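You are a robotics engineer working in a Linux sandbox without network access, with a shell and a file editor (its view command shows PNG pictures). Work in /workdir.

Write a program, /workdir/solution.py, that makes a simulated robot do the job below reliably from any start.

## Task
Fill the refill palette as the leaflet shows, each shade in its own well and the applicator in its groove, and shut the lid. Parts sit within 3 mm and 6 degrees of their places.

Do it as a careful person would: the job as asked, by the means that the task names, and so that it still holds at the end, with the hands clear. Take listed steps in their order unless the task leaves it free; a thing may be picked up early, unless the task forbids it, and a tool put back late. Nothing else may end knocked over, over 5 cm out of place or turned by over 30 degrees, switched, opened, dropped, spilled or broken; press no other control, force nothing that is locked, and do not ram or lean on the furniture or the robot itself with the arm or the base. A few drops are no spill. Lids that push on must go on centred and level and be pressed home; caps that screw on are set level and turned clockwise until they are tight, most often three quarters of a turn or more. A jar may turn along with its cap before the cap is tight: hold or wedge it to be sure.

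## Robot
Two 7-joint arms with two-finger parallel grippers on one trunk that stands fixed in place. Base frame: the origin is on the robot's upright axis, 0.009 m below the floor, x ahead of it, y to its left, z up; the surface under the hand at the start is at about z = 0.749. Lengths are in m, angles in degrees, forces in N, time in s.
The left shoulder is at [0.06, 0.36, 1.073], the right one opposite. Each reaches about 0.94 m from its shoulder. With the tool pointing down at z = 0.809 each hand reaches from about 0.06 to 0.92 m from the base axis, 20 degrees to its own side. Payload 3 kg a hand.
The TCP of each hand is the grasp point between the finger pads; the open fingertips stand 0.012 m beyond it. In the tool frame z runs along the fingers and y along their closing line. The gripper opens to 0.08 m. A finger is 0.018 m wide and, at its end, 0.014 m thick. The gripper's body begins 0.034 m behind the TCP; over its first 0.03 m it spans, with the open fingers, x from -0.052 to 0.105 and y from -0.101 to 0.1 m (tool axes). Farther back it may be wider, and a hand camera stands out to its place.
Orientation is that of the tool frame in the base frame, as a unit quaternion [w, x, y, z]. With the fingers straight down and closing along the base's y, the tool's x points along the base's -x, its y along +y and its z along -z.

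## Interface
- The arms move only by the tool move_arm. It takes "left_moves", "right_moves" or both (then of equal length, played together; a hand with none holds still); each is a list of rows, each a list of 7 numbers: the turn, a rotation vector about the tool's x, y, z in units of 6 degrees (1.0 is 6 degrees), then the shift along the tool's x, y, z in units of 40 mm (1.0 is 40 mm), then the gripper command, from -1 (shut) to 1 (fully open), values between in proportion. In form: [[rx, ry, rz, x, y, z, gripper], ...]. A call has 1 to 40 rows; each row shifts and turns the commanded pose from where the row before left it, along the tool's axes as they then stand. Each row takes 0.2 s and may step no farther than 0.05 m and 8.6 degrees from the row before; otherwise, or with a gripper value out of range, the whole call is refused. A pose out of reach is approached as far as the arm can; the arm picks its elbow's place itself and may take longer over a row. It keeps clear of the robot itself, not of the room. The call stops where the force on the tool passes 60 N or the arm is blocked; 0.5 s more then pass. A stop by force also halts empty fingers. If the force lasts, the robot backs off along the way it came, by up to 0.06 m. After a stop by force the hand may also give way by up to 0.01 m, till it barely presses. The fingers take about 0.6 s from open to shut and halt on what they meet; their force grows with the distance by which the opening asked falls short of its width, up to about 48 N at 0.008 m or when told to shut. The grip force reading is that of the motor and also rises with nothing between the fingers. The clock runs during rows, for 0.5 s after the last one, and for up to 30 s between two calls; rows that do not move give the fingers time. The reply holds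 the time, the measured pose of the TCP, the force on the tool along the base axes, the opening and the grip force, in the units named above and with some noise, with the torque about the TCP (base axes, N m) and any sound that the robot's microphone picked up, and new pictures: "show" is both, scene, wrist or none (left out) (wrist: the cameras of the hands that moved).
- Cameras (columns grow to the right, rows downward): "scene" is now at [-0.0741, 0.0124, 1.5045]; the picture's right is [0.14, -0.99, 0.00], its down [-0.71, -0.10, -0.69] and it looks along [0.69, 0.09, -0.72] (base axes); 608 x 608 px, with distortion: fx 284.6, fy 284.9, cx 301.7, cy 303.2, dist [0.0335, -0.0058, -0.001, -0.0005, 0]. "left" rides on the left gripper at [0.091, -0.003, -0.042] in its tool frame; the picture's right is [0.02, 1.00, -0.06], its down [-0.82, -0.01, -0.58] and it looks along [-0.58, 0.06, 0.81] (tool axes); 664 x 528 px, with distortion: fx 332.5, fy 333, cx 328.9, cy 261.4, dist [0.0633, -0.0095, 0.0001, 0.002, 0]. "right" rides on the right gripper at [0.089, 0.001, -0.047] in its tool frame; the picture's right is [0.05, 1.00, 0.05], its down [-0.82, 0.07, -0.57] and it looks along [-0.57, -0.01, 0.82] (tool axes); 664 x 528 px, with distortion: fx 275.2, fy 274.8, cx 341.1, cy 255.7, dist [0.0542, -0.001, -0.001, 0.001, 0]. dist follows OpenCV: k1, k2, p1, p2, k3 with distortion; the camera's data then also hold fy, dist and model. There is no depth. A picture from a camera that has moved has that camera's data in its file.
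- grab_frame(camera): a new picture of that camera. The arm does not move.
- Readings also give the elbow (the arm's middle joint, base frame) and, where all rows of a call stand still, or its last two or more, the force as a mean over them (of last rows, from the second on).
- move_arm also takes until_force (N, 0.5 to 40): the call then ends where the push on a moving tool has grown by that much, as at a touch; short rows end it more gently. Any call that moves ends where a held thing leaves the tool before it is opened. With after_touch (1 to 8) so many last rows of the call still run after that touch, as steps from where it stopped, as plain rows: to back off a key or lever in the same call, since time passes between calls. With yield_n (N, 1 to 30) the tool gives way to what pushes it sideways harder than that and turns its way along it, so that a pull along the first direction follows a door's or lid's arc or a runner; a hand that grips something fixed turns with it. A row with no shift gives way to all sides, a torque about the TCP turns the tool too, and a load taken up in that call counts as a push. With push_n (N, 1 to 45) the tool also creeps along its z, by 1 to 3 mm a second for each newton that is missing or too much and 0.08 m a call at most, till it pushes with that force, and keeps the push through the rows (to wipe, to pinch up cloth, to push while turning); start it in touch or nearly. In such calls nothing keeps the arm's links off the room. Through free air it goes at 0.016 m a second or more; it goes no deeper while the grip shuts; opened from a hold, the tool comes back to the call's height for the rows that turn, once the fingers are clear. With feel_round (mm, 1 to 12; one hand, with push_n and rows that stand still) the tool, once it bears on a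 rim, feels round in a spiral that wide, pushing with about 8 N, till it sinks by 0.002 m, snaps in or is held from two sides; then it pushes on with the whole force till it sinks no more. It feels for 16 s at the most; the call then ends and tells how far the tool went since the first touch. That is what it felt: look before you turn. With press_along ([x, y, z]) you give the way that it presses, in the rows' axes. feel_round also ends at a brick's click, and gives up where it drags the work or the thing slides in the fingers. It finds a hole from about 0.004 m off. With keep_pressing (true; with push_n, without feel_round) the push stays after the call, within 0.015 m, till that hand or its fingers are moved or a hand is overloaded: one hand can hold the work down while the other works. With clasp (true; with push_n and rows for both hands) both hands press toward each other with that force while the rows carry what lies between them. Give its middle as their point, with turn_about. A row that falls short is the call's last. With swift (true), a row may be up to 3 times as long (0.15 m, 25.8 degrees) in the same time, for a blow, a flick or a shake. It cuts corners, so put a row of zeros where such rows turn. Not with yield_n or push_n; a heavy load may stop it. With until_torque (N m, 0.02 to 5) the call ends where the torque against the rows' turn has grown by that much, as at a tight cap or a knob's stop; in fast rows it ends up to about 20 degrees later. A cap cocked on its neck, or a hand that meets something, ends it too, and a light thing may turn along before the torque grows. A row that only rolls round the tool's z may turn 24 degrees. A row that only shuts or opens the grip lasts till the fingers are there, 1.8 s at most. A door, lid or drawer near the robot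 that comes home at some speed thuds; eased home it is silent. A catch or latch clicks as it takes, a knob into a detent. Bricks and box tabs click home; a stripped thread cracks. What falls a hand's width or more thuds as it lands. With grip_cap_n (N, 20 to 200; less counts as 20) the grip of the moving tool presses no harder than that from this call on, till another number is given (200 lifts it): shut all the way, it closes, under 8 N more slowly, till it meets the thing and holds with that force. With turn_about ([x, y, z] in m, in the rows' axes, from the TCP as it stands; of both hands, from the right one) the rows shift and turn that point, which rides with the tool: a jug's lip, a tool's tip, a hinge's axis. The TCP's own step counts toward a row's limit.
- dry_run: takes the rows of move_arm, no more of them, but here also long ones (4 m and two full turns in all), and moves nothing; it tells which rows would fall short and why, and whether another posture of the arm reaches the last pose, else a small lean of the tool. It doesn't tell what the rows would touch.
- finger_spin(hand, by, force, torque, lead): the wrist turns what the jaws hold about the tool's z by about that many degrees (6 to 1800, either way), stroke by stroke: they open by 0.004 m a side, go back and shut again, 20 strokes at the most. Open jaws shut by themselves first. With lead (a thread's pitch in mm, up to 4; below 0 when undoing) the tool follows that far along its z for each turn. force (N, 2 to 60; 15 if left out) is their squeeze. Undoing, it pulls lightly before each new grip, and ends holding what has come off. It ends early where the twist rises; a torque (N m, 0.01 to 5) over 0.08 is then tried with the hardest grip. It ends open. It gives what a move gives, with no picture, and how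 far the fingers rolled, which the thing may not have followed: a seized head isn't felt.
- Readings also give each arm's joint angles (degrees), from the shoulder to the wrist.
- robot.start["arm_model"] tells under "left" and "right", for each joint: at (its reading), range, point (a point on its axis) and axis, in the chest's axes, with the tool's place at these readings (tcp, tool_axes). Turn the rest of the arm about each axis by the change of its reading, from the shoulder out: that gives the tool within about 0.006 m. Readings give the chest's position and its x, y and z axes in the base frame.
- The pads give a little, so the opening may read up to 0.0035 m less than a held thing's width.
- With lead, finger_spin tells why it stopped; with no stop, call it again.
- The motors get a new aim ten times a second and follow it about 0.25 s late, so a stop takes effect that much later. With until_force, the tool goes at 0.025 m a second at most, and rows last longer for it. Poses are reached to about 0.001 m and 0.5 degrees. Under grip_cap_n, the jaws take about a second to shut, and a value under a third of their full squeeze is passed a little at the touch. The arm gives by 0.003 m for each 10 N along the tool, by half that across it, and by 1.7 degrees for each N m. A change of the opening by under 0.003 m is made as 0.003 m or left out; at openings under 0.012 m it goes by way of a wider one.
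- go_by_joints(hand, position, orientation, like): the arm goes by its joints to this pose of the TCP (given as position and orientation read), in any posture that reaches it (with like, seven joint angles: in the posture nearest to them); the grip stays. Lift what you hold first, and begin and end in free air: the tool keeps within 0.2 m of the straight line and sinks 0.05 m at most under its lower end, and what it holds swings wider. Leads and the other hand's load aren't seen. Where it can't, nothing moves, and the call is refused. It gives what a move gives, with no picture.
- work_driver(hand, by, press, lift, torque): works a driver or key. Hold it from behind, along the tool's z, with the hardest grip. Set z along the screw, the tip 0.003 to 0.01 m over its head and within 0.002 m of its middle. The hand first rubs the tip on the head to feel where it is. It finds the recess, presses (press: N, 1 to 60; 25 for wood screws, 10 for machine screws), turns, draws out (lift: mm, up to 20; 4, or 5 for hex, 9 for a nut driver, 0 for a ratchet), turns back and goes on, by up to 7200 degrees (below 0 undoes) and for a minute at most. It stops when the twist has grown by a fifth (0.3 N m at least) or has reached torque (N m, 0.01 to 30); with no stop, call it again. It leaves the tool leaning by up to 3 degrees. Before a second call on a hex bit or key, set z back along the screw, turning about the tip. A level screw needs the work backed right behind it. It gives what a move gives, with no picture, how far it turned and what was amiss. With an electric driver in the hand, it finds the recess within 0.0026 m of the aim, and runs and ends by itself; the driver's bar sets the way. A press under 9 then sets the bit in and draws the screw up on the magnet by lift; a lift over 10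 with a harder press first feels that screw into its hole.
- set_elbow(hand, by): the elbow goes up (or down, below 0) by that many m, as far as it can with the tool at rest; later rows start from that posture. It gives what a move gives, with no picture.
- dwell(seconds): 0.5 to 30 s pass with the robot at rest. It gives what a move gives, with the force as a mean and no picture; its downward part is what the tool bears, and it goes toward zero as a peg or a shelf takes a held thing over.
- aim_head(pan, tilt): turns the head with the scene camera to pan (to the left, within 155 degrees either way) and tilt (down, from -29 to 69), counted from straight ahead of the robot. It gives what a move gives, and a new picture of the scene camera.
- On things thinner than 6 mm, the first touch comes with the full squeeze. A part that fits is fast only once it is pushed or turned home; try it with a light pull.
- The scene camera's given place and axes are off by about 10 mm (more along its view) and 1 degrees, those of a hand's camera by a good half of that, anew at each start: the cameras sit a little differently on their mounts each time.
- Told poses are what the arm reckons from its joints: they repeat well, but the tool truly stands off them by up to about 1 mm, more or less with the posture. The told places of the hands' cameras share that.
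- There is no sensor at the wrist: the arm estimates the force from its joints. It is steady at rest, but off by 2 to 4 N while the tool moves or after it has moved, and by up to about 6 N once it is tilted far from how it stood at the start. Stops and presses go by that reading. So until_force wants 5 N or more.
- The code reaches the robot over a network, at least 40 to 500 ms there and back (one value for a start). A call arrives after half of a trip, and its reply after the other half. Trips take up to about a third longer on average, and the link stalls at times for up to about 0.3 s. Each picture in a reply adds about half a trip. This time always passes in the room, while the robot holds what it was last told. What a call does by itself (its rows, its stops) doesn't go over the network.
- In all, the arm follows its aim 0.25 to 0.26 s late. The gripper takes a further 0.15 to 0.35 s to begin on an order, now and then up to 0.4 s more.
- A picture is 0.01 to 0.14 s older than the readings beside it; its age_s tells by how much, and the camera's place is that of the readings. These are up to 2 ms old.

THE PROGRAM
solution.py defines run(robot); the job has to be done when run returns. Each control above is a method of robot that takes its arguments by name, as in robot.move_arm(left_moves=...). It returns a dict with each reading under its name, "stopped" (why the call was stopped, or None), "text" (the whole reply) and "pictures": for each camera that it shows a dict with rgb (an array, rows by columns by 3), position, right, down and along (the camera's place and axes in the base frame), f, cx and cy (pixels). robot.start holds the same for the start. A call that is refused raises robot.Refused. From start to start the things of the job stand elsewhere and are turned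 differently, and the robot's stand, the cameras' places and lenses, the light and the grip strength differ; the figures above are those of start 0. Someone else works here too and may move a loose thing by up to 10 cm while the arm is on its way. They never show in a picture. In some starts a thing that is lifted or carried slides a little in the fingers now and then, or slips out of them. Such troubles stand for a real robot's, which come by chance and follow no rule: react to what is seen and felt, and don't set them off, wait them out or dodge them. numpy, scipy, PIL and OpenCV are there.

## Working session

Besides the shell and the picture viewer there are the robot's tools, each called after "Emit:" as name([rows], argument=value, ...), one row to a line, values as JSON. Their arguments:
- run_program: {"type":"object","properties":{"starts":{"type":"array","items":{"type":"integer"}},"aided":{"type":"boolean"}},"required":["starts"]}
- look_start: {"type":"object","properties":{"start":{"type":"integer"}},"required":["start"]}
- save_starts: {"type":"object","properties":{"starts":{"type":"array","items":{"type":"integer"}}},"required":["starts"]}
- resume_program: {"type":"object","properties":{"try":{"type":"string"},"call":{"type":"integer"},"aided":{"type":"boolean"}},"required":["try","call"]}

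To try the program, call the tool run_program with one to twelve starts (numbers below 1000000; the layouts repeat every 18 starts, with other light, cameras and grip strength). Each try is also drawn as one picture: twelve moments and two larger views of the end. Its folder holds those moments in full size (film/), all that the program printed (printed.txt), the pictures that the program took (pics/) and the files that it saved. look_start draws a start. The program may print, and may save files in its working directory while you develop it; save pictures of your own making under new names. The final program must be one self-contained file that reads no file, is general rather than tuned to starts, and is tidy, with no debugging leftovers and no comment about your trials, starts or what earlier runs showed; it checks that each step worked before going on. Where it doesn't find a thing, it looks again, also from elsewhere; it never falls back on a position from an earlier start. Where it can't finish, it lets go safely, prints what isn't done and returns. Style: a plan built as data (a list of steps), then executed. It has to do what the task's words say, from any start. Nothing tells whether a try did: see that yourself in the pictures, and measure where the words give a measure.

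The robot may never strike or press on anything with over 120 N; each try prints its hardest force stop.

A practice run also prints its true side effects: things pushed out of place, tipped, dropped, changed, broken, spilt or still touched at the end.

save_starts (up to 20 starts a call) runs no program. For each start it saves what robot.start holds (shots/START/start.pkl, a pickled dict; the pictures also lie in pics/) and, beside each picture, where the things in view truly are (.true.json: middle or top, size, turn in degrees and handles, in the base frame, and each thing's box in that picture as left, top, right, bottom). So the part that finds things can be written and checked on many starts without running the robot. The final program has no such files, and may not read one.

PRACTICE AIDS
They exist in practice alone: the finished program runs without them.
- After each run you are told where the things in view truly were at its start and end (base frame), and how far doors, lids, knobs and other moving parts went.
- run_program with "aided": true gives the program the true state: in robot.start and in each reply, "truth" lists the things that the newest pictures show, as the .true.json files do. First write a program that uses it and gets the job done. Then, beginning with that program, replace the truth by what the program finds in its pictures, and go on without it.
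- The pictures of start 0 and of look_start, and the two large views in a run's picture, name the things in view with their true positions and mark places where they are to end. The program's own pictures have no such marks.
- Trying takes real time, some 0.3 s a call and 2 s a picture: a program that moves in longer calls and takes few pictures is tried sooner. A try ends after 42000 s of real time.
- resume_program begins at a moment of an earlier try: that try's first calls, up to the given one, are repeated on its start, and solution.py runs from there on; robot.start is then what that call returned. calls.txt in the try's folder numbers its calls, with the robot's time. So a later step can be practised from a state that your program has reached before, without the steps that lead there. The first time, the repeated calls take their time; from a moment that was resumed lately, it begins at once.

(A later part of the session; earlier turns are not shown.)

Emit:
run_program(starts=[162,163,164,165,166,167,168,169,170,171,174,178])

```text
start 162: the program ran to its end; ended at 1360 s after 647 calls; force stops 0; side effects: none; picture: runs/040_start162/film.png
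truly, at the start (base frame, m): refill palette middle [0.674, 0.0, 0.755], turned 6.0 degrees; eyeshadow refill middle [0.588, -0.184, 0.762], turned 170.0 degrees; eyeshadow refill middle [0.561, 0.355, 0.755], turned 33.0 degrees; eyeshadow refill middle [0.516, -0.183, 0.755], turned -45.0 degrees; eyeshadow refill middle [0.71, 0.136, 0.762], turned 112.0 degrees; eyeshadow refill middle [0.739, -0.205, 0.762], turned 10.0 degrees; eyeshadow refill middle [0.621, 0.27, 0.762], turned -91.0 degrees; eyeshadow refill middle [0.68, 0.22, 0.762], turned 112.0 degrees; eyeshadow refill middle [0.651, -0.256, 0.762], turned 102.0 degrees; bronzer refill middle [0.801, 0.277, 0.755], turned 18.0 degrees; blush refill middle [0.666, -0.188, 0.762], turned -101.0 degrees; highlighter refill middle [0.586, 0.177, 0.762], turned -53.0 degrees; applicator middle [0.741, -0.291, 0.761], turned 72.0 degrees; refill palette lid middle [0.659, 0.132, 0.8], turned to 140.0 degrees (shut 0.0, open 140.0); shade board middle [0.653, 0.214, 0.752], turned -109.0 degrees; shade board middle [0.646, -0.233, 0.752], turned -101.0 degrees
truly, at the end (base frame, m): refill palette middle [0.68, -0.003, 0.755], turned 7.0 degrees; eyeshadow refill middle [0.603, 0.031, 0.761], turned 160.0 degrees; eyeshadow refill middle [0.645, 0.035, 0.761], turned 24.0 degrees; eyeshadow refill middle [0.687, 0.041, 0.761], turned -39.0 degrees; eyeshadow refill middle [0.73, 0.046, 0.761], turned 121.0 degrees; eyeshadow refill middle [0.608, -0.011, 0.761], turned -1.0 degrees; eyeshadow refill middle [0.65, -0.006, 0.761], turned -86.0 degrees; eyeshadow refill middle [0.693, -0.001, 0.761], turned 74.0 degrees; eyeshadow refill middle [0.735, 0.003, 0.761], turned 91.0 degrees; bronzer refill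 middle [0.62, -0.053, 0.761], turned 6.0 degrees; blush refill middle [0.676, -0.046, 0.761], turned -173.0 degrees; highlighter refill middle [0.732, -0.04, 0.761], turned 7.0 degrees; applicator middle [0.765, 0.007, 0.76], turned -174.0 degrees
truly, parts that move: refill palette lid turns from 0 (shut) to 140 (open) degrees: 140 at the start, -0 to 140 on the way, -0 at the end
calibrate hand left: the palette is no longer where it was
seat eyeshadow 5: eyeshadow 5 is no longer where it was
seat eyeshadow 4: there is no room to take it
The palette is filled and its lid is shut.

start 163: the program ran to its end; ended at 1128 s after 527 calls; force stops 1, the hardest at 60 N; side effects: none; picture: runs/040_start163/film.png
truly, at the start (base frame, m): refill palette middle [0.629, 0.086, 0.747], turned -86.0 degrees; eyeshadow refill middle [0.711, 0.332, 0.754], turned -42.0 degrees; eyeshadow refill middle [0.656, -0.144, 0.754], turned 77.0 degrees; eyeshadow refill middle [0.726, -0.14, 0.754], turned 114.0 degrees; eyeshadow refill middle [0.587, 0.296, 0.754], turned -21.0 degrees; eyeshadow refill middle [0.641, 0.356, 0.754], turned -77.0 degrees; eyeshadow refill middle [0.541, -0.161, 0.754], turned -180.0 degrees; eyeshadow refill middle [0.6, 0.386, 0.754], turned 163.0 degrees; eyeshadow refill middle [0.585, -0.199, 0.747], turned 137.0 degrees; bronzer refill middle [0.789, 0.26, 0.754], turned -71.0 degrees; blush refill middle [0.623, 0.271, 0.754], turned -98.0 degrees; highlighter refill middle [0.671, -0.054, 0.754], turned 1.0 degrees; applicator middle [0.708, -0.193, 0.753], turned 26.0 degrees; shade board middle [0.684, 0.308, 0.744], turned -111.0 degrees; shade board middle [0.626, -0.117, 0.744], turned -96.0 degrees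; refill palette lid middle [0.762, 0.094, 0.792], turned to 140.0 degrees (shut 0.0, open 140.0)
truly, at the end (base frame, m): refill palette middle [0.631, 0.088, 0.747], turned -85.0 degrees; eyeshadow refill middle [0.668, 0.165, 0.753], turned -38.0 degrees; eyeshadow refill middle [0.671, 0.122, 0.753], turned 66.0 degrees; eyeshadow refill middle [0.674, 0.08, 0.753], turned 119.0 degrees; eyeshadow refill middle [0.678, 0.037, 0.753], turned -16.0 degrees; eyeshadow refill middle [0.626, 0.162, 0.753], turned -70.0 degrees; eyeshadow refill middle [0.629, 0.119, 0.753], turned -173.0 degrees; eyeshadow refill middle [0.633, 0.076, 0.753], turned 153.0 degrees; eyeshadow refill middle [0.636, 0.034, 0.753], turned 142.0 degrees; bronzer refill middle [0.583, 0.151, 0.753], turned -85.0 degrees; blush refill middle [0.588, 0.094, 0.753], turned -85.0 degrees; highlighter refill middle [0.592, 0.038, 0.753], turned 95.0 degrees; applicator middle [0.638, 0.003, 0.752], turned -86.0 degrees
truly, parts that move: refill palette lid turns from 0 (shut) to 140 (open) degrees: 140 at the start, -0 to 140 on the way, -0 at the end
press lid: stopped in row 3 (left hand): the force on the tool passed its limit at 60 N (the readings are from after the stop)
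The palette is filled and its lid is shut.

start 164: the program ran to its end; ended at 1042 s after 542 calls; force stops 1, the hardest at 60 N; side effects: none; picture: runs/040_start164/film.png
truly, at the start (base frame, m): refill palette middle [0.603, -0.145, 0.75], turned -99.0 degrees; eyeshadow refill middle [0.759, -0.009, 0.756], turned -73.0 degrees; eyeshadow refill middle [0.577, 0.131, 0.756], turned 97.0 degrees; eyeshadow refill middle [0.489, -0.304, 0.753], turned -11.0 degrees; eyeshadow refill middle [0.56, -0.323, 0.756], turned 66.0 degrees; eyeshadow refill middle [0.561, -0.374, 0.756], turned 122.0 degrees; eyeshadow refill middle [0.704, 0.111, 0.756], turned -123.0 degrees; eyeshadow refill middle [0.658, -0.013, 0.75], turned -56.0 degrees; eyeshadow refill middle [0.685, -0.303, 0.756], turned 55.0 degrees; bronzer refill middle [0.61, -0.318, 0.756], turned 35.0 degrees; blush refill middle [0.755, 0.077, 0.756], turned 14.0 degrees; highlighter refill middle [0.648, 0.073, 0.756], turned -171.0 degrees; applicator middle [0.734, -0.427, 0.754], turned 3.0 degrees; shade board middle [0.676, 0.072, 0.747], turned -112.0 degrees; refill palette lid middle [0.728, -0.165, 0.792], turned to 140.0 degrees (shut 0.0, open 140.0); shade board middle [0.597, -0.366, 0.747], turned -83.0 degrees
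truly, at the end (base frame, m): refill palette middle [0.596, -0.14, 0.75], turned -100.0 degrees; eyeshadow refill middle [0.648, -0.079, 0.756], turned -85.0 degrees; eyeshadow refill middle [0.64, -0.119, 0.756], turned 82.0 degrees; eyeshadow refill middle [0.633, -0.159, 0.756], turned -73.0 degrees; eyeshadow refill middle [0.626, -0.198, 0.756], turned 43.0 degrees; eyeshadow refill middle [0.608, -0.072, 0.756], turned 128.0 degrees; eyeshadow refill middle [0.601, -0.112, 0.756], turned -134.0 degrees; eyeshadow refill middle [0.594, -0.152, 0.756], turned -50.0 degrees; eyeshadow refill middle [0.587, -0.191, 0.756], turned 60.0 degrees; bronzer refill middle [0.567, -0.072, 0.756], turned 80.0 degrees; blush refill middle [0.557, -0.125, 0.756], turned 80.0 degrees; highlighter refill middle [0.548, -0.178, 0.756], turned -100.0 degrees; applicator middle [0.581, -0.22, 0.755], turned -100.0 degrees; shade board middle [0.597, -0.366, 0.747], turned -83.0 degrees
truly, parts that move: refill palette lid turns from 0 (shut) to 140 (open) degrees: 140 at the start, -0 to 140 on the way, -0 at the end
seat applicator: applicator is no longer where it was
press lid: stopped in row 4 (right hand): the force on the tool passed its limit at 60 N (the readings are from after the stop)
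The palette is filled and its lid is shut.

start 165: the program ran to its end; ended at 1185 s after 703 calls; force stops 0; side effects: none; picture: runs/040_start165/film.png
truly, at the start (base frame, m): refill palette middle [0.679, 0.056, 0.754], turned -101.0 degrees; eyeshadow refill middle [0.531, -0.13, 0.754], turned 161.0 degrees; eyeshadow refill middle [0.601, -0.247, 0.761], turned 166.0 degrees; eyeshadow refill middle [0.772, 0.227, 0.761], turned 50.0 degrees; eyeshadow refill middle [0.848, 0.254, 0.761], turned 104.0 degrees; eyeshadow refill middle [0.683, 0.199, 0.754], turned 117.0 degrees; eyeshadow refill middle [0.786, -0.124, 0.754], turned 138.0 degrees; eyeshadow refill middle [0.57, -0.056, 0.754], turned -80.0 degrees; eyeshadow refill middle [0.662, 0.347, 0.761], turned -35.0 degrees; highlighter refill middle [0.707, -0.109, 0.754], turned -9.0 degrees; blush refill middle [0.739, 0.267, 0.761], turned 87.0 degrees; bronzer refill middle [0.604, 0.202, 0.754], turned -89.0 degrees; applicator middle [0.726, -0.215, 0.76], turned -117.0 degrees; shade board middle [0.752, 0.277, 0.752], turned -107.0 degrees; shade board middle [0.674, -0.198, 0.752], turned -96.0 degrees; refill palette lid middle [0.801, 0.033, 0.796], turned to 140.0 degrees (shut 0.0, open 140.0)
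truly, at the end (base frame, m): refill palette middle [0.669, 0.049, 0.754], turned -100.0 degrees; eyeshadow refill middle [0.72, 0.109, 0.76], turned 149.0 degrees; eyeshadow refill middle [0.713, 0.07, 0.76], turned -173.0 degrees; eyeshadow refill middle [0.706, 0.031, 0.76], turned 88.0 degrees; eyeshadow refill middle [0.699, -0.008, 0.76], turned 126.0 degrees; eyeshadow refill middle [0.681, 0.116, 0.76], turned 108.0 degrees; eyeshadow refill middle [0.674, 0.077, 0.76], turned 134.0 degrees; eyeshadow refill middle [0.667, 0.038, 0.76], turned -70.0 degrees; eyeshadow refill middle [0.661, -0.002, 0.76], turned -28.0 degrees; highlighter refill middle [0.64, 0.116, 0.76], turned -100.0 degrees; blush refill middle [0.631, 0.064, 0.76], turned 80.0 degrees; bronzer refill middle [0.622, 0.012, 0.76], turned -100.0 degrees; applicator middle [0.655, -0.029, 0.759], turned -100.0 degrees
truly, parts that move: refill palette lid turns from 0 (shut) to 140 (open) degrees: 140 at the start, -0 to 140 on the way, -0 at the end
read leaflet: the drawing is not to be seen
seat oblong refill 2: stopped in row 3 (left hand): the held thing left the tool
seat oblong refill 1: oblong refill 1 does not lie flat in its seat
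The palette is filled and its lid is shut.

start 166: the program ran to its end; ended at 839 s after 497 calls; force stops 0; side effects: none; picture: runs/040_start166/film.png
truly, at the start (base frame, m): refill palette middle [0.625, 0.044, 0.75], turned -74.0 degrees; eyeshadow refill middle [0.611, 0.314, 0.754], turned -93.0 degrees; eyeshadow refill middle [0.546, 0.324, 0.75], turned 15.0 degrees; eyeshadow refill middle [0.587, -0.191, 0.756], turned -42.0 degrees; eyeshadow refill middle [0.581, -0.118, 0.756], turned 167.0 degrees; eyeshadow refill middle [0.717, 0.204, 0.756], turned 52.0 degrees; eyeshadow refill middle [0.533, 0.148, 0.756], turned 107.0 degrees; eyeshadow refill middle [0.772, -0.181, 0.756], turned 145.0 degrees; eyeshadow refill middle [0.744, -0.216, 0.756], turned -102.0 degrees; bronzer refill middle [0.523, 0.232, 0.756], turned 91.0 degrees; blush refill middle [0.664, 0.208, 0.756], turned 13.0 degrees; highlighter refill middle [0.785, -0.109, 0.756], turned -84.0 degrees; applicator middle [0.625, -0.188, 0.756], turned -155.0 degrees; shade board middle [0.631, 0.239, 0.747], turned -74.0 degrees; refill palette lid middle [0.748, 0.079, 0.793], turned to 140.0 degrees (shut 0.0, open 140.0); shade board middle [0.698, -0.156, 0.747], turned -80.0 degrees
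truly, at the end (base frame, m): refill palette middle [0.629, 0.042, 0.75], turned -73.0 degrees; eyeshadow refill middle [0.647, 0.121, 0.756], turned -46.0 degrees; eyeshadow refill middle [0.66, 0.082, 0.756], turned 20.0 degrees; eyeshadow refill middle [0.671, 0.043, 0.756], turned -39.0 degrees; eyeshadow refill middle [0.684, 0.004, 0.756], turned 169.0 degrees; eyeshadow refill middle [0.608, 0.109, 0.756], turned -21.0 degrees; eyeshadow refill middle [0.62, 0.07, 0.756], turned 92.0 degrees; eyeshadow refill middle [0.632, 0.031, 0.756], turned 147.0 degrees; eyeshadow refill middle [0.645, -0.009, 0.756], turned -102.0 degrees; bronzer refill middle [0.571, 0.091, 0.756], turned 107.0 degrees; blush refill middle [0.587, 0.038, 0.756], turned -73.0 degrees; highlighter refill middle [0.603, -0.014, 0.756], turned -73.0 degrees; applicator middle [0.653, -0.037, 0.755], turned 107.0 degrees
truly, parts that move: refill palette lid turns from 0 (shut) to 140 (open) degrees: 140 at the start, -0 to 140 on the way, -0 at the end
The palette is filled and its lid is shut.

start 167: the program ran to its end; ended at 1126 s after 518 calls; force stops 0; side effects: none; picture: runs/040_start167/film.png
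truly, at the start (base frame, m): refill palette middle [0.699, 0.092, 0.749], turned -90.0 degrees; eyeshadow refill middle [0.624, -0.13, 0.754], turned -179.0 degrees; eyeshadow refill middle [0.714, 0.344, 0.754], turned -95.0 degrees; eyeshadow refill middle [0.687, -0.034, 0.752], turned 117.0 degrees; eyeshadow refill middle [0.799, 0.286, 0.754], turned 58.0 degrees; eyeshadow refill middle [0.804, -0.075, 0.754], turned 84.0 degrees; eyeshadow refill middle [0.638, 0.407, 0.754], turned 164.0 degrees; eyeshadow refill middle [0.767, 0.227, 0.749], turned 139.0 degrees; eyeshadow refill middle [0.834, -0.182, 0.754], turned -109.0 degrees; bronzer refill middle [0.697, 0.383, 0.754], turned 80.0 degrees; blush refill middle [0.634, 0.23, 0.749], turned -68.0 degrees; highlighter refill middle [0.656, -0.065, 0.754], turned -104.0 degrees; applicator middle [0.784, -0.171, 0.754], turned -42.0 degrees; shade board middle [0.737, -0.115, 0.745], turned -94.0 degrees; shade board middle [0.723, 0.331, 0.745], turned -103.0 degrees; refill palette lid middle [0.835, 0.091, 0.795], turned to 140.0 degrees (shut 0.0, open 140.0)
truly, at the end (base frame, m): refill palette middle [0.69, 0.097, 0.749], turned -90.0 degrees; eyeshadow refill middle [0.733, 0.172, 0.755], turned 179.0 degrees; eyeshadow refill middle [0.734, 0.128, 0.755], turned -78.0 degrees; eyeshadow refill middle [0.734, 0.084, 0.755], turned 85.0 degrees; eyeshadow refill middle [0.734, 0.041, 0.755], turned 55.0 degrees; eyeshadow refill middle [0.69, 0.172, 0.755], turned 82.0 degrees; eyeshadow refill middle [0.69, 0.128, 0.755], turned 164.0 degrees; eyeshadow refill middle [0.691, 0.084, 0.755], turned 140.0 degrees; eyeshadow refill middle [0.69, 0.041, 0.755], turned -60.0 degrees; bronzer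 refill middle [0.647, 0.164, 0.755], turned 90.0 degrees; blush refill middle [0.647, 0.106, 0.755], turned -90.0 degrees; highlighter refill middle [0.647, 0.048, 0.755], turned -90.0 degrees; applicator middle [0.689, 0.01, 0.754], turned -89.0 degrees
truly, parts that move: refill palette lid turns from 0 (shut) to 140 (open) degrees: 140 at the start, -0 to 140 on the way, -0 at the end
The palette is filled and its lid is shut.

start 168: the program ran to its end; ended at 969 s after 487 calls; force stops 0; side effects: none; picture: runs/040_start168/film.png
truly, at the start (base frame, m): refill palette middle [0.646, 0.025, 0.741], turned -92.0 degrees; eyeshadow refill middle [0.601, 0.274, 0.746], turned -102.0 degrees; eyeshadow refill middle [0.728, 0.206, 0.746], turned -42.0 degrees; eyeshadow refill middle [0.604, -0.195, 0.746], turned 95.0 degrees; eyeshadow refill middle [0.679, -0.194, 0.746], turned 152.0 degrees; eyeshadow refill middle [0.634, -0.129, 0.746], turned -177.0 degrees; eyeshadow refill middle [0.633, -0.233, 0.746], turned 134.0 degrees; eyeshadow refill middle [0.777, 0.222, 0.746], turned 10.0 degrees; eyeshadow refill middle [0.701, 0.328, 0.741], turned 94.0 degrees; bronzer refill middle [0.68, 0.185, 0.746], turned -60.0 degrees; blush refill middle [0.716, -0.129, 0.746], turned 132.0 degrees; highlighter refill middle [0.763, 0.281, 0.746], turned -117.0 degrees; applicator middle [0.744, -0.282, 0.746], turned 149.0 degrees; shade board middle [0.692, 0.234, 0.738], turned -88.0 degrees; shade board middle [0.695, -0.197, 0.738], turned -103.0 degrees; refill palette lid middle [0.77, 0.021, 0.782], turned to 140.0 degrees (shut 0.0, open 140.0)
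truly, at the end (base frame, m): refill palette middle [0.656, 0.021, 0.741], turned -92.0 degrees; eyeshadow refill middle [0.697, 0.087, 0.746], turned -106.0 degrees; eyeshadow refill middle [0.697, 0.047, 0.746], turned -55.0 degrees; eyeshadow refill middle [0.695, 0.008, 0.746], turned 122.0 degrees; eyeshadow refill middle [0.693, -0.032, 0.746], turned 153.0 degrees; eyeshadow refill middle [0.658, 0.088, 0.746], turned -180.0 degrees; eyeshadow refill middle [0.657, 0.049, 0.746], turned 131.0 degrees; eyeshadow refill middle [0.655, 0.009, 0.746], turned 8.0 degrees; eyeshadow refill middle [0.654, -0.03, 0.746], turned 92.0 degrees; bronzer refill middle [0.618, 0.083, 0.746], turned -92.0 degrees; blush refill middle [0.617, 0.03, 0.746], turned 88.0 degrees; highlighter refill middle [0.615, -0.022, 0.746], turned -92.0 degrees; applicator middle [0.653, -0.058, 0.746], turned 88.0 degrees
truly, parts that move: refill palette lid turns from 0 (shut) to 140 (open) degrees: 140 at the start, -0 to 140 on the way, -0 at the end
The palette is filled and its lid is shut.

start 169: the program ran to its end; ended at 906 s after 464 calls; force stops 0; side effects: none; picture: runs/040_start169/film.png
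truly, at the start (base frame, m): refill palette middle [0.621, 0.04, 0.745], turned -75.0 degrees; eyeshadow refill middle [0.777, -0.243, 0.745], turned 166.0 degrees; eyeshadow refill middle [0.637, 0.205, 0.751], turned 27.0 degrees; eyeshadow refill middle [0.592, -0.158, 0.751], turned -52.0 degrees; eyeshadow refill middle [0.532, -0.177, 0.745], turned 74.0 degrees; eyeshadow refill middle [0.519, 0.213, 0.751], turned -92.0 degrees; eyeshadow refill middle [0.782, 0.294, 0.745], turned 92.0 degrees; eyeshadow refill middle [0.655, -0.089, 0.751], turned 139.0 degrees; eyeshadow refill middle [0.519, 0.273, 0.751], turned -104.0 degrees; highlighter refill middle [0.727, -0.131, 0.751], turned -163.0 degrees; blush refill middle [0.547, 0.198, 0.751], turned 166.0 degrees; bronzer refill middle [0.685, 0.3, 0.751], turned 89.0 degrees; applicator middle [0.758, -0.161, 0.75], turned -30.0 degrees; shade board middle [0.694, -0.142, 0.742], turned -77.0 degrees; shade board middle [0.621, 0.237, 0.742], turned -91.0 degrees; refill palette lid middle [0.744, 0.072, 0.788], turned to 140.0 degrees (shut 0.0, open 140.0)
truly, at the end (base frame, m): refill palette middle [0.62, 0.032, 0.745], turned -74.0 degrees; eyeshadow refill middle [0.64, 0.11, 0.751], turned 169.0 degrees; eyeshadow refill middle [0.651, 0.071, 0.751], turned 43.0 degrees; eyeshadow refill middle [0.662, 0.032, 0.751], turned -51.0 degrees; eyeshadow refill middle [0.673, -0.007, 0.751], turned 75.0 degrees; eyeshadow refill middle [0.601, 0.099, 0.751], turned -88.0 degrees; eyeshadow refill middle [0.612, 0.06, 0.751], turned 95.0 degrees; eyeshadow refill middle [0.623, 0.021, 0.751], turned 140.0 degrees; eyeshadow refill middle [0.634, -0.018, 0.751], turned -104.0 degrees; highlighter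 refill middle [0.563, 0.082, 0.751], turned 106.0 degrees; blush refill middle [0.578, 0.03, 0.751], turned 106.0 degrees; bronzer refill middle [0.592, -0.022, 0.751], turned 106.0 degrees; applicator middle [0.641, -0.046, 0.75], turned -74.0 degrees
truly, parts that move: refill palette lid turns from 0 (shut) to 140 (open) degrees: 140 at the start, -0 to 140 on the way, -0 at the end
The palette is filled and its lid is shut.

start 170: the program ran to its end; ended at 940 s after 527 calls; force stops 0; side effects: none; picture: runs/040_start170/film.png
truly, at the start (base frame, m): refill palette middle [0.657, -0.069, 0.756], turned 71.0 degrees; eyeshadow refill middle [0.768, 0.193, 0.761], turned 144.0 degrees; eyeshadow refill middle [0.649, 0.251, 0.756], turned 133.0 degrees; eyeshadow refill middle [0.639, -0.212, 0.761], turned -16.0 degrees; eyeshadow refill middle [0.705, 0.107, 0.761], turned -5.0 degrees; eyeshadow refill middle [0.552, -0.245, 0.761], turned -29.0 degrees; eyeshadow refill middle [0.763, -0.258, 0.761], turned 160.0 degrees; eyeshadow refill middle [0.778, -0.317, 0.756], turned 0.0 degrees; eyeshadow refill middle [0.684, 0.155, 0.761], turned -48.0 degrees; bronzer refill middle [0.612, 0.163, 0.761], turned -114.0 degrees; blush refill middle [0.818, 0.149, 0.761], turned -149.0 degrees; highlighter refill middle [0.717, -0.238, 0.761], turned -137.0 degrees; applicator middle [0.676, -0.344, 0.761], turned 65.0 degrees; shade board middle [0.724, 0.147, 0.752], turned -87.0 degrees; refill palette lid middle [0.529, -0.025, 0.802], turned to 140.0 degrees (shut 0.0, open 140.0); shade board middle [0.639, -0.267, 0.752], turned -106.0 degrees
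truly, at the end (base frame, m): refill palette middle [0.665, -0.068, 0.756], turned 72.0 degrees; eyeshadow refill middle [0.602, -0.126, 0.762], turned 139.0 degrees; eyeshadow refill middle [0.614, -0.085, 0.762], turned 131.0 degrees; eyeshadow refill middle [0.628, -0.044, 0.762], turned 11.0 degrees; eyeshadow refill middle [0.641, -0.002, 0.762], turned -7.0 degrees; eyeshadow refill middle [0.642, -0.139, 0.762], turned -31.0 degrees; eyeshadow refill middle [0.656, -0.097, 0.762], turned 154.0 degrees; eyeshadow refill middle [0.669, -0.057, 0.762], turned 28.0 degrees; eyeshadow refill middle [0.682, -0.015, 0.762], turned -58.0 degrees; bronzer refill middle [0.686, -0.145, 0.762], turned -108.0 degrees; blush refill middle [0.703, -0.091, 0.762], turned -108.0 degrees; highlighter refill middle [0.721, -0.036, 0.762], turned -108.0 degrees; applicator middle [0.692, 0.014, 0.761], turned 73.0 degrees
truly, parts that move: refill palette lid turns from 0 (shut) to 140 (open) degrees: 140 at the start, -0 to 140 on the way, -0 at the end
seat oblong refill 1: it is no longer where it was
seat oblong refill 1: it is no longer where it was
The palette is filled and its lid is shut.

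start 171: the program ran to its end; ended at 942 s after 518 calls; force stops 0; side effects: none; picture: runs/040_start171/film.png
truly, at the start (base frame, m): refill palette middle [0.585, 0.05, 0.751], turned -72.0 degrees; eyeshadow refill middle [0.634, -0.123, 0.757], turned -168.0 degrees; eyeshadow refill middle [0.722, -0.128, 0.757], turned 44.0 degrees; eyeshadow refill middle [0.786, -0.193, 0.757], turned 154.0 degrees; eyeshadow refill middle [0.566, -0.164, 0.757], turned -66.0 degrees; eyeshadow refill middle [0.619, 0.208, 0.757], turned 117.0 degrees; eyeshadow refill middle [0.507, 0.285, 0.757], turned 100.0 degrees; eyeshadow refill middle [0.515, 0.203, 0.757], turned -66.0 degrees; eyeshadow refill middle [0.726, 0.262, 0.757], turned 79.0 degrees; bronzer refill middle [0.575, 0.276, 0.757], turned -97.0 degrees; blush refill middle [0.726, 0.296, 0.757], turned -161.0 degrees; highlighter refill middle [0.767, -0.05, 0.751], turned 74.0 degrees; applicator middle [0.749, -0.182, 0.756], turned -154.0 degrees; shade board middle [0.614, 0.251, 0.748], turned -97.0 degrees; shade board middle [0.686, -0.154, 0.748], turned -84.0 degrees; refill palette lid middle [0.703, 0.088, 0.793], turned to 140.0 degrees (shut 0.0, open 140.0)
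truly, at the end (base frame, m): refill palette middle [0.585, 0.055, 0.751], turned -72.0 degrees; eyeshadow refill middle [0.603, 0.131, 0.756], turned 164.0 degrees; eyeshadow refill middle [0.614, 0.094, 0.756], turned 38.0 degrees; eyeshadow refill middle [0.627, 0.056, 0.756], turned 170.0 degrees; eyeshadow refill middle [0.639, 0.018, 0.756], turned -63.0 degrees; eyeshadow refill middle [0.565, 0.119, 0.756], turned 121.0 degrees; eyeshadow refill middle [0.577, 0.081, 0.756], turned 102.0 degrees; eyeshadow refill middle [0.589, 0.044, 0.756], turned -61.0 degrees; eyeshadow refill middle [0.601, 0.006, 0.756], turned 84.0 degrees; bronzer refill middle [0.529, 0.102, 0.756], turned -73.0 degrees; blush refill middle [0.727, 0.292, 0.763], turned -161.0 degrees; highlighter refill middle [0.561, 0.0, 0.756], turned 108.0 degrees; applicator middle [0.749, -0.182, 0.756], turned -154.0 degrees
truly, parts that move: refill palette lid turns from 0 (shut) to 140 (open) degrees: 140 at the start, 140 to 140 on the way, 140 at the end
seat eyeshadow 8: the fingers met something on their way down
seat eyeshadow 8: the fingers met something on their way down
seat eyeshadow 1: the fingers met something on their way down
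seat oblong refill 2: there is no room to take it
seat oblong refill 2: there is no room to take it
seat oblong refill 2: there is no room to take it
seat oblong refill 2: there is no room to take it
seat oblong refill 2: there is no room to take it
seat oblong refill 2: there is no room to take it
seat oblong refill 2: there is no room to take it
seat oblong refill 2: there is no room to take it
Not done: the lid is not shut; not seated: oblong refill 2, applicator.

start 174: the program ran to its end; ended at 1023 s after 623 calls; force stops 0; side effects: none; picture: runs/040_start174/film.png
truly, at the start (base frame, m): refill palette middle [0.652, -0.038, 0.739], turned -92.0 degrees; eyeshadow refill middle [0.706, -0.176, 0.744], turned 103.0 degrees; eyeshadow refill middle [0.551, 0.227, 0.739], turned 143.0 degrees; eyeshadow refill middle [0.669, 0.262, 0.744], turned -126.0 degrees; eyeshadow refill middle [0.878, -0.113, 0.739], turned -13.0 degrees; eyeshadow refill middle [0.869, -0.195, 0.744], turned -146.0 degrees; eyeshadow refill middle [0.817, 0.182, 0.744], turned -8.0 degrees; eyeshadow refill middle [0.643, 0.117, 0.739], turned -47.0 degrees; eyeshadow refill middle [0.83, -0.251, 0.744], turned -44.0 degrees; bronzer refill middle [0.803, 0.252, 0.744], turned -58.0 degrees; blush refill middle [0.769, -0.166, 0.744], turned -136.0 degrees; highlighter refill middle [0.71, 0.196, 0.744], turned -6.0 degrees; applicator middle [0.766, -0.249, 0.744], turned -159.0 degrees; shade board middle [0.775, -0.227, 0.735], turned -80.0 degrees; refill palette lid middle [0.784, -0.043, 0.783], turned to 140.0 degrees (shut 0.0, open 140.0); shade board middle [0.711, 0.207, 0.735], turned -91.0 degrees
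truly, at the end (base frame, m): refill palette middle [0.651, -0.033, 0.739], turned -93.0 degrees; eyeshadow refill middle [0.696, 0.038, 0.745], turned 99.0 degrees; eyeshadow refill middle [0.694, -0.005, 0.745], turned 139.0 degrees; eyeshadow refill middle [0.693, -0.047, 0.745], turned -127.0 degrees; eyeshadow refill middle [0.691, -0.09, 0.745], turned -44.0 degrees; eyeshadow refill middle [0.654, 0.039, 0.745], turned -150.0 degrees; eyeshadow refill middle [0.652, -0.003, 0.745], turned -11.0 degrees; eyeshadow refill middle [0.651, -0.045, 0.745], turned -52.0 degrees; eyeshadow refill middle [0.649, -0.088, 0.745], turned -48.0 degrees; bronzer refill middle [0.611, 0.034, 0.745], turned -93.0 degrees; blush refill middle [0.609, -0.022, 0.745], turned 88.0 degrees; highlighter refill middle [0.606, -0.079, 0.745], turned 88.0 degrees; applicator middle [0.647, -0.118, 0.744], turned 88.0 degrees
truly, parts that move: refill palette lid turns from 0 (shut) to 140 (open) degrees: 140 at the start, -0 to 140 on the way, -0 at the end
The palette is filled and its lid is shut.

start 178: the program ran to its end; ended at 970 s after 522 calls; force stops 0; side effects: none; picture: runs/040_start178/film.png
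truly, at the start (base frame, m): refill palette middle [0.605, -0.218, 0.746], turned -111.0 degrees; eyeshadow refill middle [0.674, -0.051, 0.752], turned -109.0 degrees; eyeshadow refill middle [0.71, -0.425, 0.752], turned -36.0 degrees; eyeshadow refill middle [0.575, -0.451, 0.752], turned 140.0 degrees; eyeshadow refill middle [0.498, -0.439, 0.752], turned 26.0 degrees; eyeshadow refill middle [0.73, -0.034, 0.752], turned -162.0 degrees; eyeshadow refill middle [0.637, 0.065, 0.752], turned -148.0 degrees; eyeshadow refill middle [0.611, -0.381, 0.752], turned 57.0 degrees; eyeshadow refill middle [0.792, 0.043, 0.752], turned 160.0 degrees; bronzer refill middle [0.732, 0.081, 0.752], turned 173.0 degrees; blush refill middle [0.839, -0.016, 0.752], turned 45.0 degrees; highlighter refill middle [0.676, -0.403, 0.752], turned 68.0 degrees; applicator middle [0.754, -0.475, 0.749], turned -118.0 degrees; shade board middle [0.73, 0.014, 0.743], turned -91.0 degrees; shade board middle [0.617, -0.418, 0.743], turned -94.0 degrees; refill palette lid middle [0.724, -0.264, 0.789], turned to 140.0 degrees (shut 0.0, open 140.0)
truly, at the end (base frame, m): refill palette middle [0.605, -0.216, 0.746], turned -109.0 degrees; eyeshadow refill middle [0.666, -0.163, 0.752], turned -141.0 degrees; eyeshadow refill middle [0.653, -0.201, 0.752], turned -132.0 degrees; eyeshadow refill middle [0.639, -0.24, 0.752], turned 152.0 degrees; eyeshadow refill middle [0.626, -0.278, 0.752], turned 20.0 degrees; eyeshadow refill middle [0.627, -0.15, 0.752], turned -167.0 degrees; eyeshadow refill middle [0.614, -0.188, 0.752], turned -153.0 degrees; eyeshadow refill middle [0.601, -0.227, 0.752], turned 71.0 degrees; eyeshadow refill middle [0.588, -0.265, 0.752], turned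 138.0 degrees; bronzer refill middle [0.587, -0.143, 0.752], turned -109.0 degrees; blush refill middle [0.569, -0.194, 0.752], turned 71.0 degrees; highlighter refill middle [0.551, -0.246, 0.752], turned 71.0 degrees; applicator middle [0.579, -0.293, 0.751], turned -109.0 degrees; shade board middle [0.617, -0.418, 0.743], turned -94.0 degrees
truly, parts that move: refill palette lid turns from 0 (shut) to 140 (open) degrees: 140 at the start, -0 to 140 on the way, -0 at the end
seat oblong refill 2: there is no room to take it
The palette is filled and its lid is shut.
```

```bash
cd /workdir; cat dev/calls.py; cat dev/fp.py; ls runs/040_start171; ls runs/040_start171/pics | wc -l; tail -12 runs/040_start163/calls.txt | cut -c1-330; tail -12 runs/040_start164/calls.txt | cut -c1-330
```

```text
exec(open('/workdir/dev/lib.py').read())
d=sorted(glob.glob('runs/'+sys.argv[1]+'*'))[-1]; L=load(d); A={n:Arm(Fake(L[0][2]),n) for n in('left','right')}
a,b=int(sys.argv[2]),int(sys.argv[3])
for n,(name,k,r,tag) in enumerate(L):
    if 'left_position' in r:
        for x in A.values(): x.read(r)
    if a<=n<=b:
        h='left' if 'left_moves' in k or k.get('camera')=='left' or k.get('hand')=='left' else 'right'
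        if name=='grab_frame': print(n,'look',k['camera']); continue
        o={q:v for q,v in k.items() if not q.endswith('moves')}
        near=sorted([x for x in r.get('truth',[]) if 'refill'==x['name'][-6:] or x['name']=='applicator'],key=lambda x:np.linalg.norm(x['centre']-A[h].pose[:3]))[:1]
        print(n,h[0],len(k.get(h+'_moves',[])),*o.values(),np.array2string(A[h].pose*[1e3,1e3,1e3,1,1,1],precision=1),'op%.1f'%(A[h].opening*1e3),'F',np.round(r[h+'_contact_force']).astype(int),(r['stopped'] or '')[:40],*[(np.round(np.array(x['centre'])*1e3).astype(int).tolist(),x['tilt']) for x in near], np.round(r[h+'_joint angles']).astype(int) if len(sys.argv)>4 else '')
exec(open('/workdir/dev/lib.py').read())
d=rundir(sys.argv[1]); s=float(sys.argv[3]); ims=[]
for n in map(int,sys.argv[4:]):
    im=cv2.imread(glob.glob(d+'/pics/%03d_*.png'%n)[0]); im=cv2.resize(im,(int(664*s),int(528*s)),interpolation=cv2.INTER_AREA); cv2.putText(im,str(n),(3,14),0,.5,(0,255,255)); ims.append(im)
sheet(ims,int(sys.argv[2]))
calls.txt
film
film.png
pics
printed.txt
solution.py
304
516 1101.2 s move_arm
517 1103.8 s move_arm
518 1106.4 s move_arm
519 1108.9 s move_arm
520 1111.5 s move_arm
521 1114.0 s move_arm
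522 1116.5 s move_arm
523 1118.1 s move_arm
524 1120.3 s move_arm
525 1122.0 s move_arm
526 1125.6 s move_arm
527 1127.9 s go_by_joints
531 1016.8 s move_arm
532 1019.3 s move_arm
533 1021.7 s move_arm
534 1024.0 s move_arm
535 1026.4 s move_arm
536 1028.8 s move_arm
537 1031.2 s move_arm
538 1032.6 s move_arm
539 1035.0 s move_arm
540 1036.5 s move_arm
541 1040.0 s move_arm
542 1042.2 s go_by_joints
```

View /workdir/runs/040_start171/film.png

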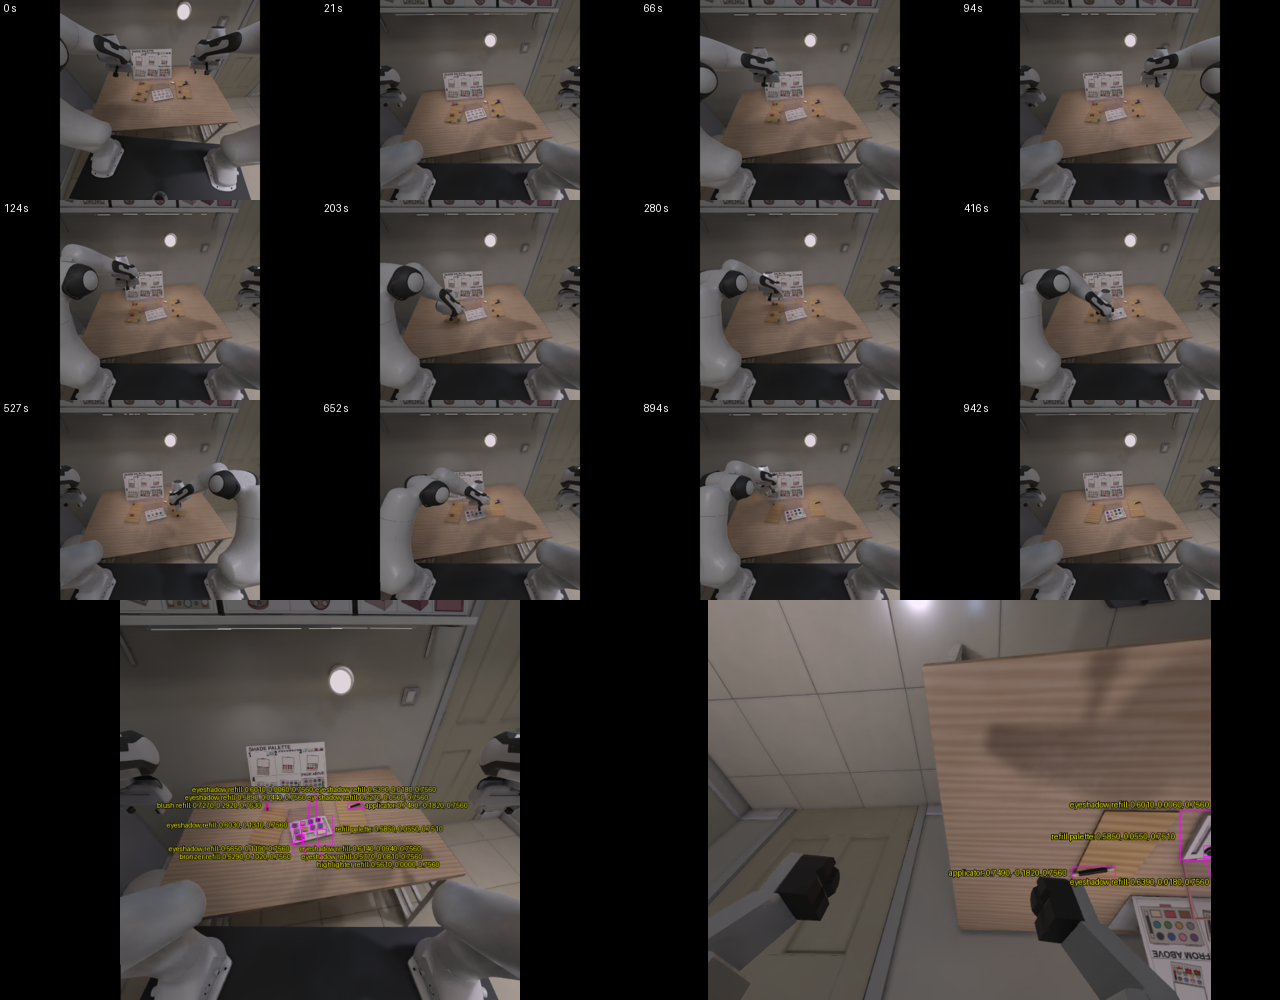

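```bash
cd /workdir; ls runs/040_start171/pics | grep png | tr '\n' ' ' | sed 's/.png//g'; python dev/fp.py 040_start171 4 0.5 $(ls runs/040_start171/pics | grep png | tail -4 | cut -c1-3 | sed 's/^0*//')
```

```text
000_left 000_right 000_scene 005_left 011_right 015_scene 019_left 022_left 024_left 027_left 029_left 033_left 037_left 044_right 046_right 049_right 051_right 054_right 061_left 064_left 066_left 068_left 071_left 073_left 075_left 078_left 084_right 086_right 089_right 091_right 097_left 100_left 102_left 109_left 119_left 126_left 129_left 131_left 134_left 136_left 139_left 143_left 149_left 151_left 154_left 156_left 158_left 162_left 168_left 170_left 173_left 175_left 179_left 183_left 195_left 203_left 205_left 207_left 211_left 215_left 220_left 224_left 231_left 240_left 242_left 244_left 246_left 248_left 250_left 254_left 260_left 267_left 269_left 271_left 277_right 279_right 281_right 284_right 290_right 292_right 295_right 297_right 299_right 302_right 309_right 318_right 320_right 322_right 326_right 328_right 330_right 334_right 342_right 349_right 351_right 353_right 359_left 361_left 363_left 368_left 374_left 382_left 384_left 386_left 391_right 393_right 395_right 400_right 409_right 431_right 434_right 436_right 441_left 443_left 445_left 448_left 450_left 452_left 457_left 465_left 472_left 474_left 476_left 481_right 483_right 488_right 491_right 498_right 505_right 507_right 509_right 514_left 516_left 519_left 522_left 524_left 526_left 529_left 531_left 533_left 536_left 538_left 540_left 544_left 546_left 548_left 551_left 553_left 555_left 558_left 560_left 562_left 
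```

View /workdir/dev/a.png

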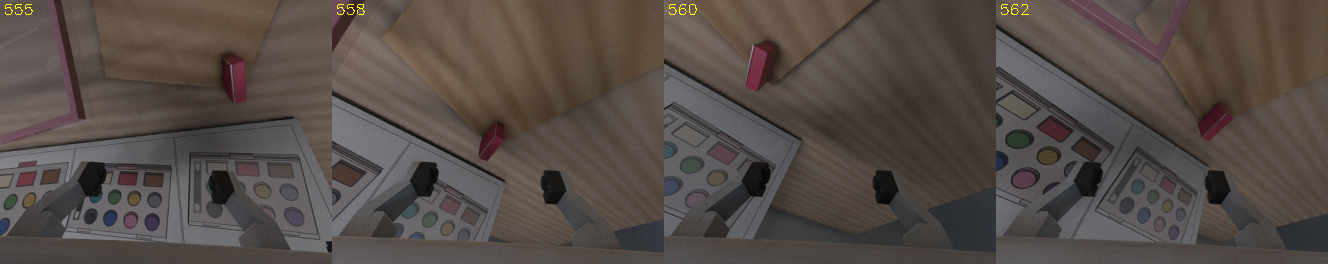

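```bash
cd /workdir; python dev/fp.py 040_start171 4 0.5 139 143 149 158 162 168 175 179
```

```text
(no output)
```

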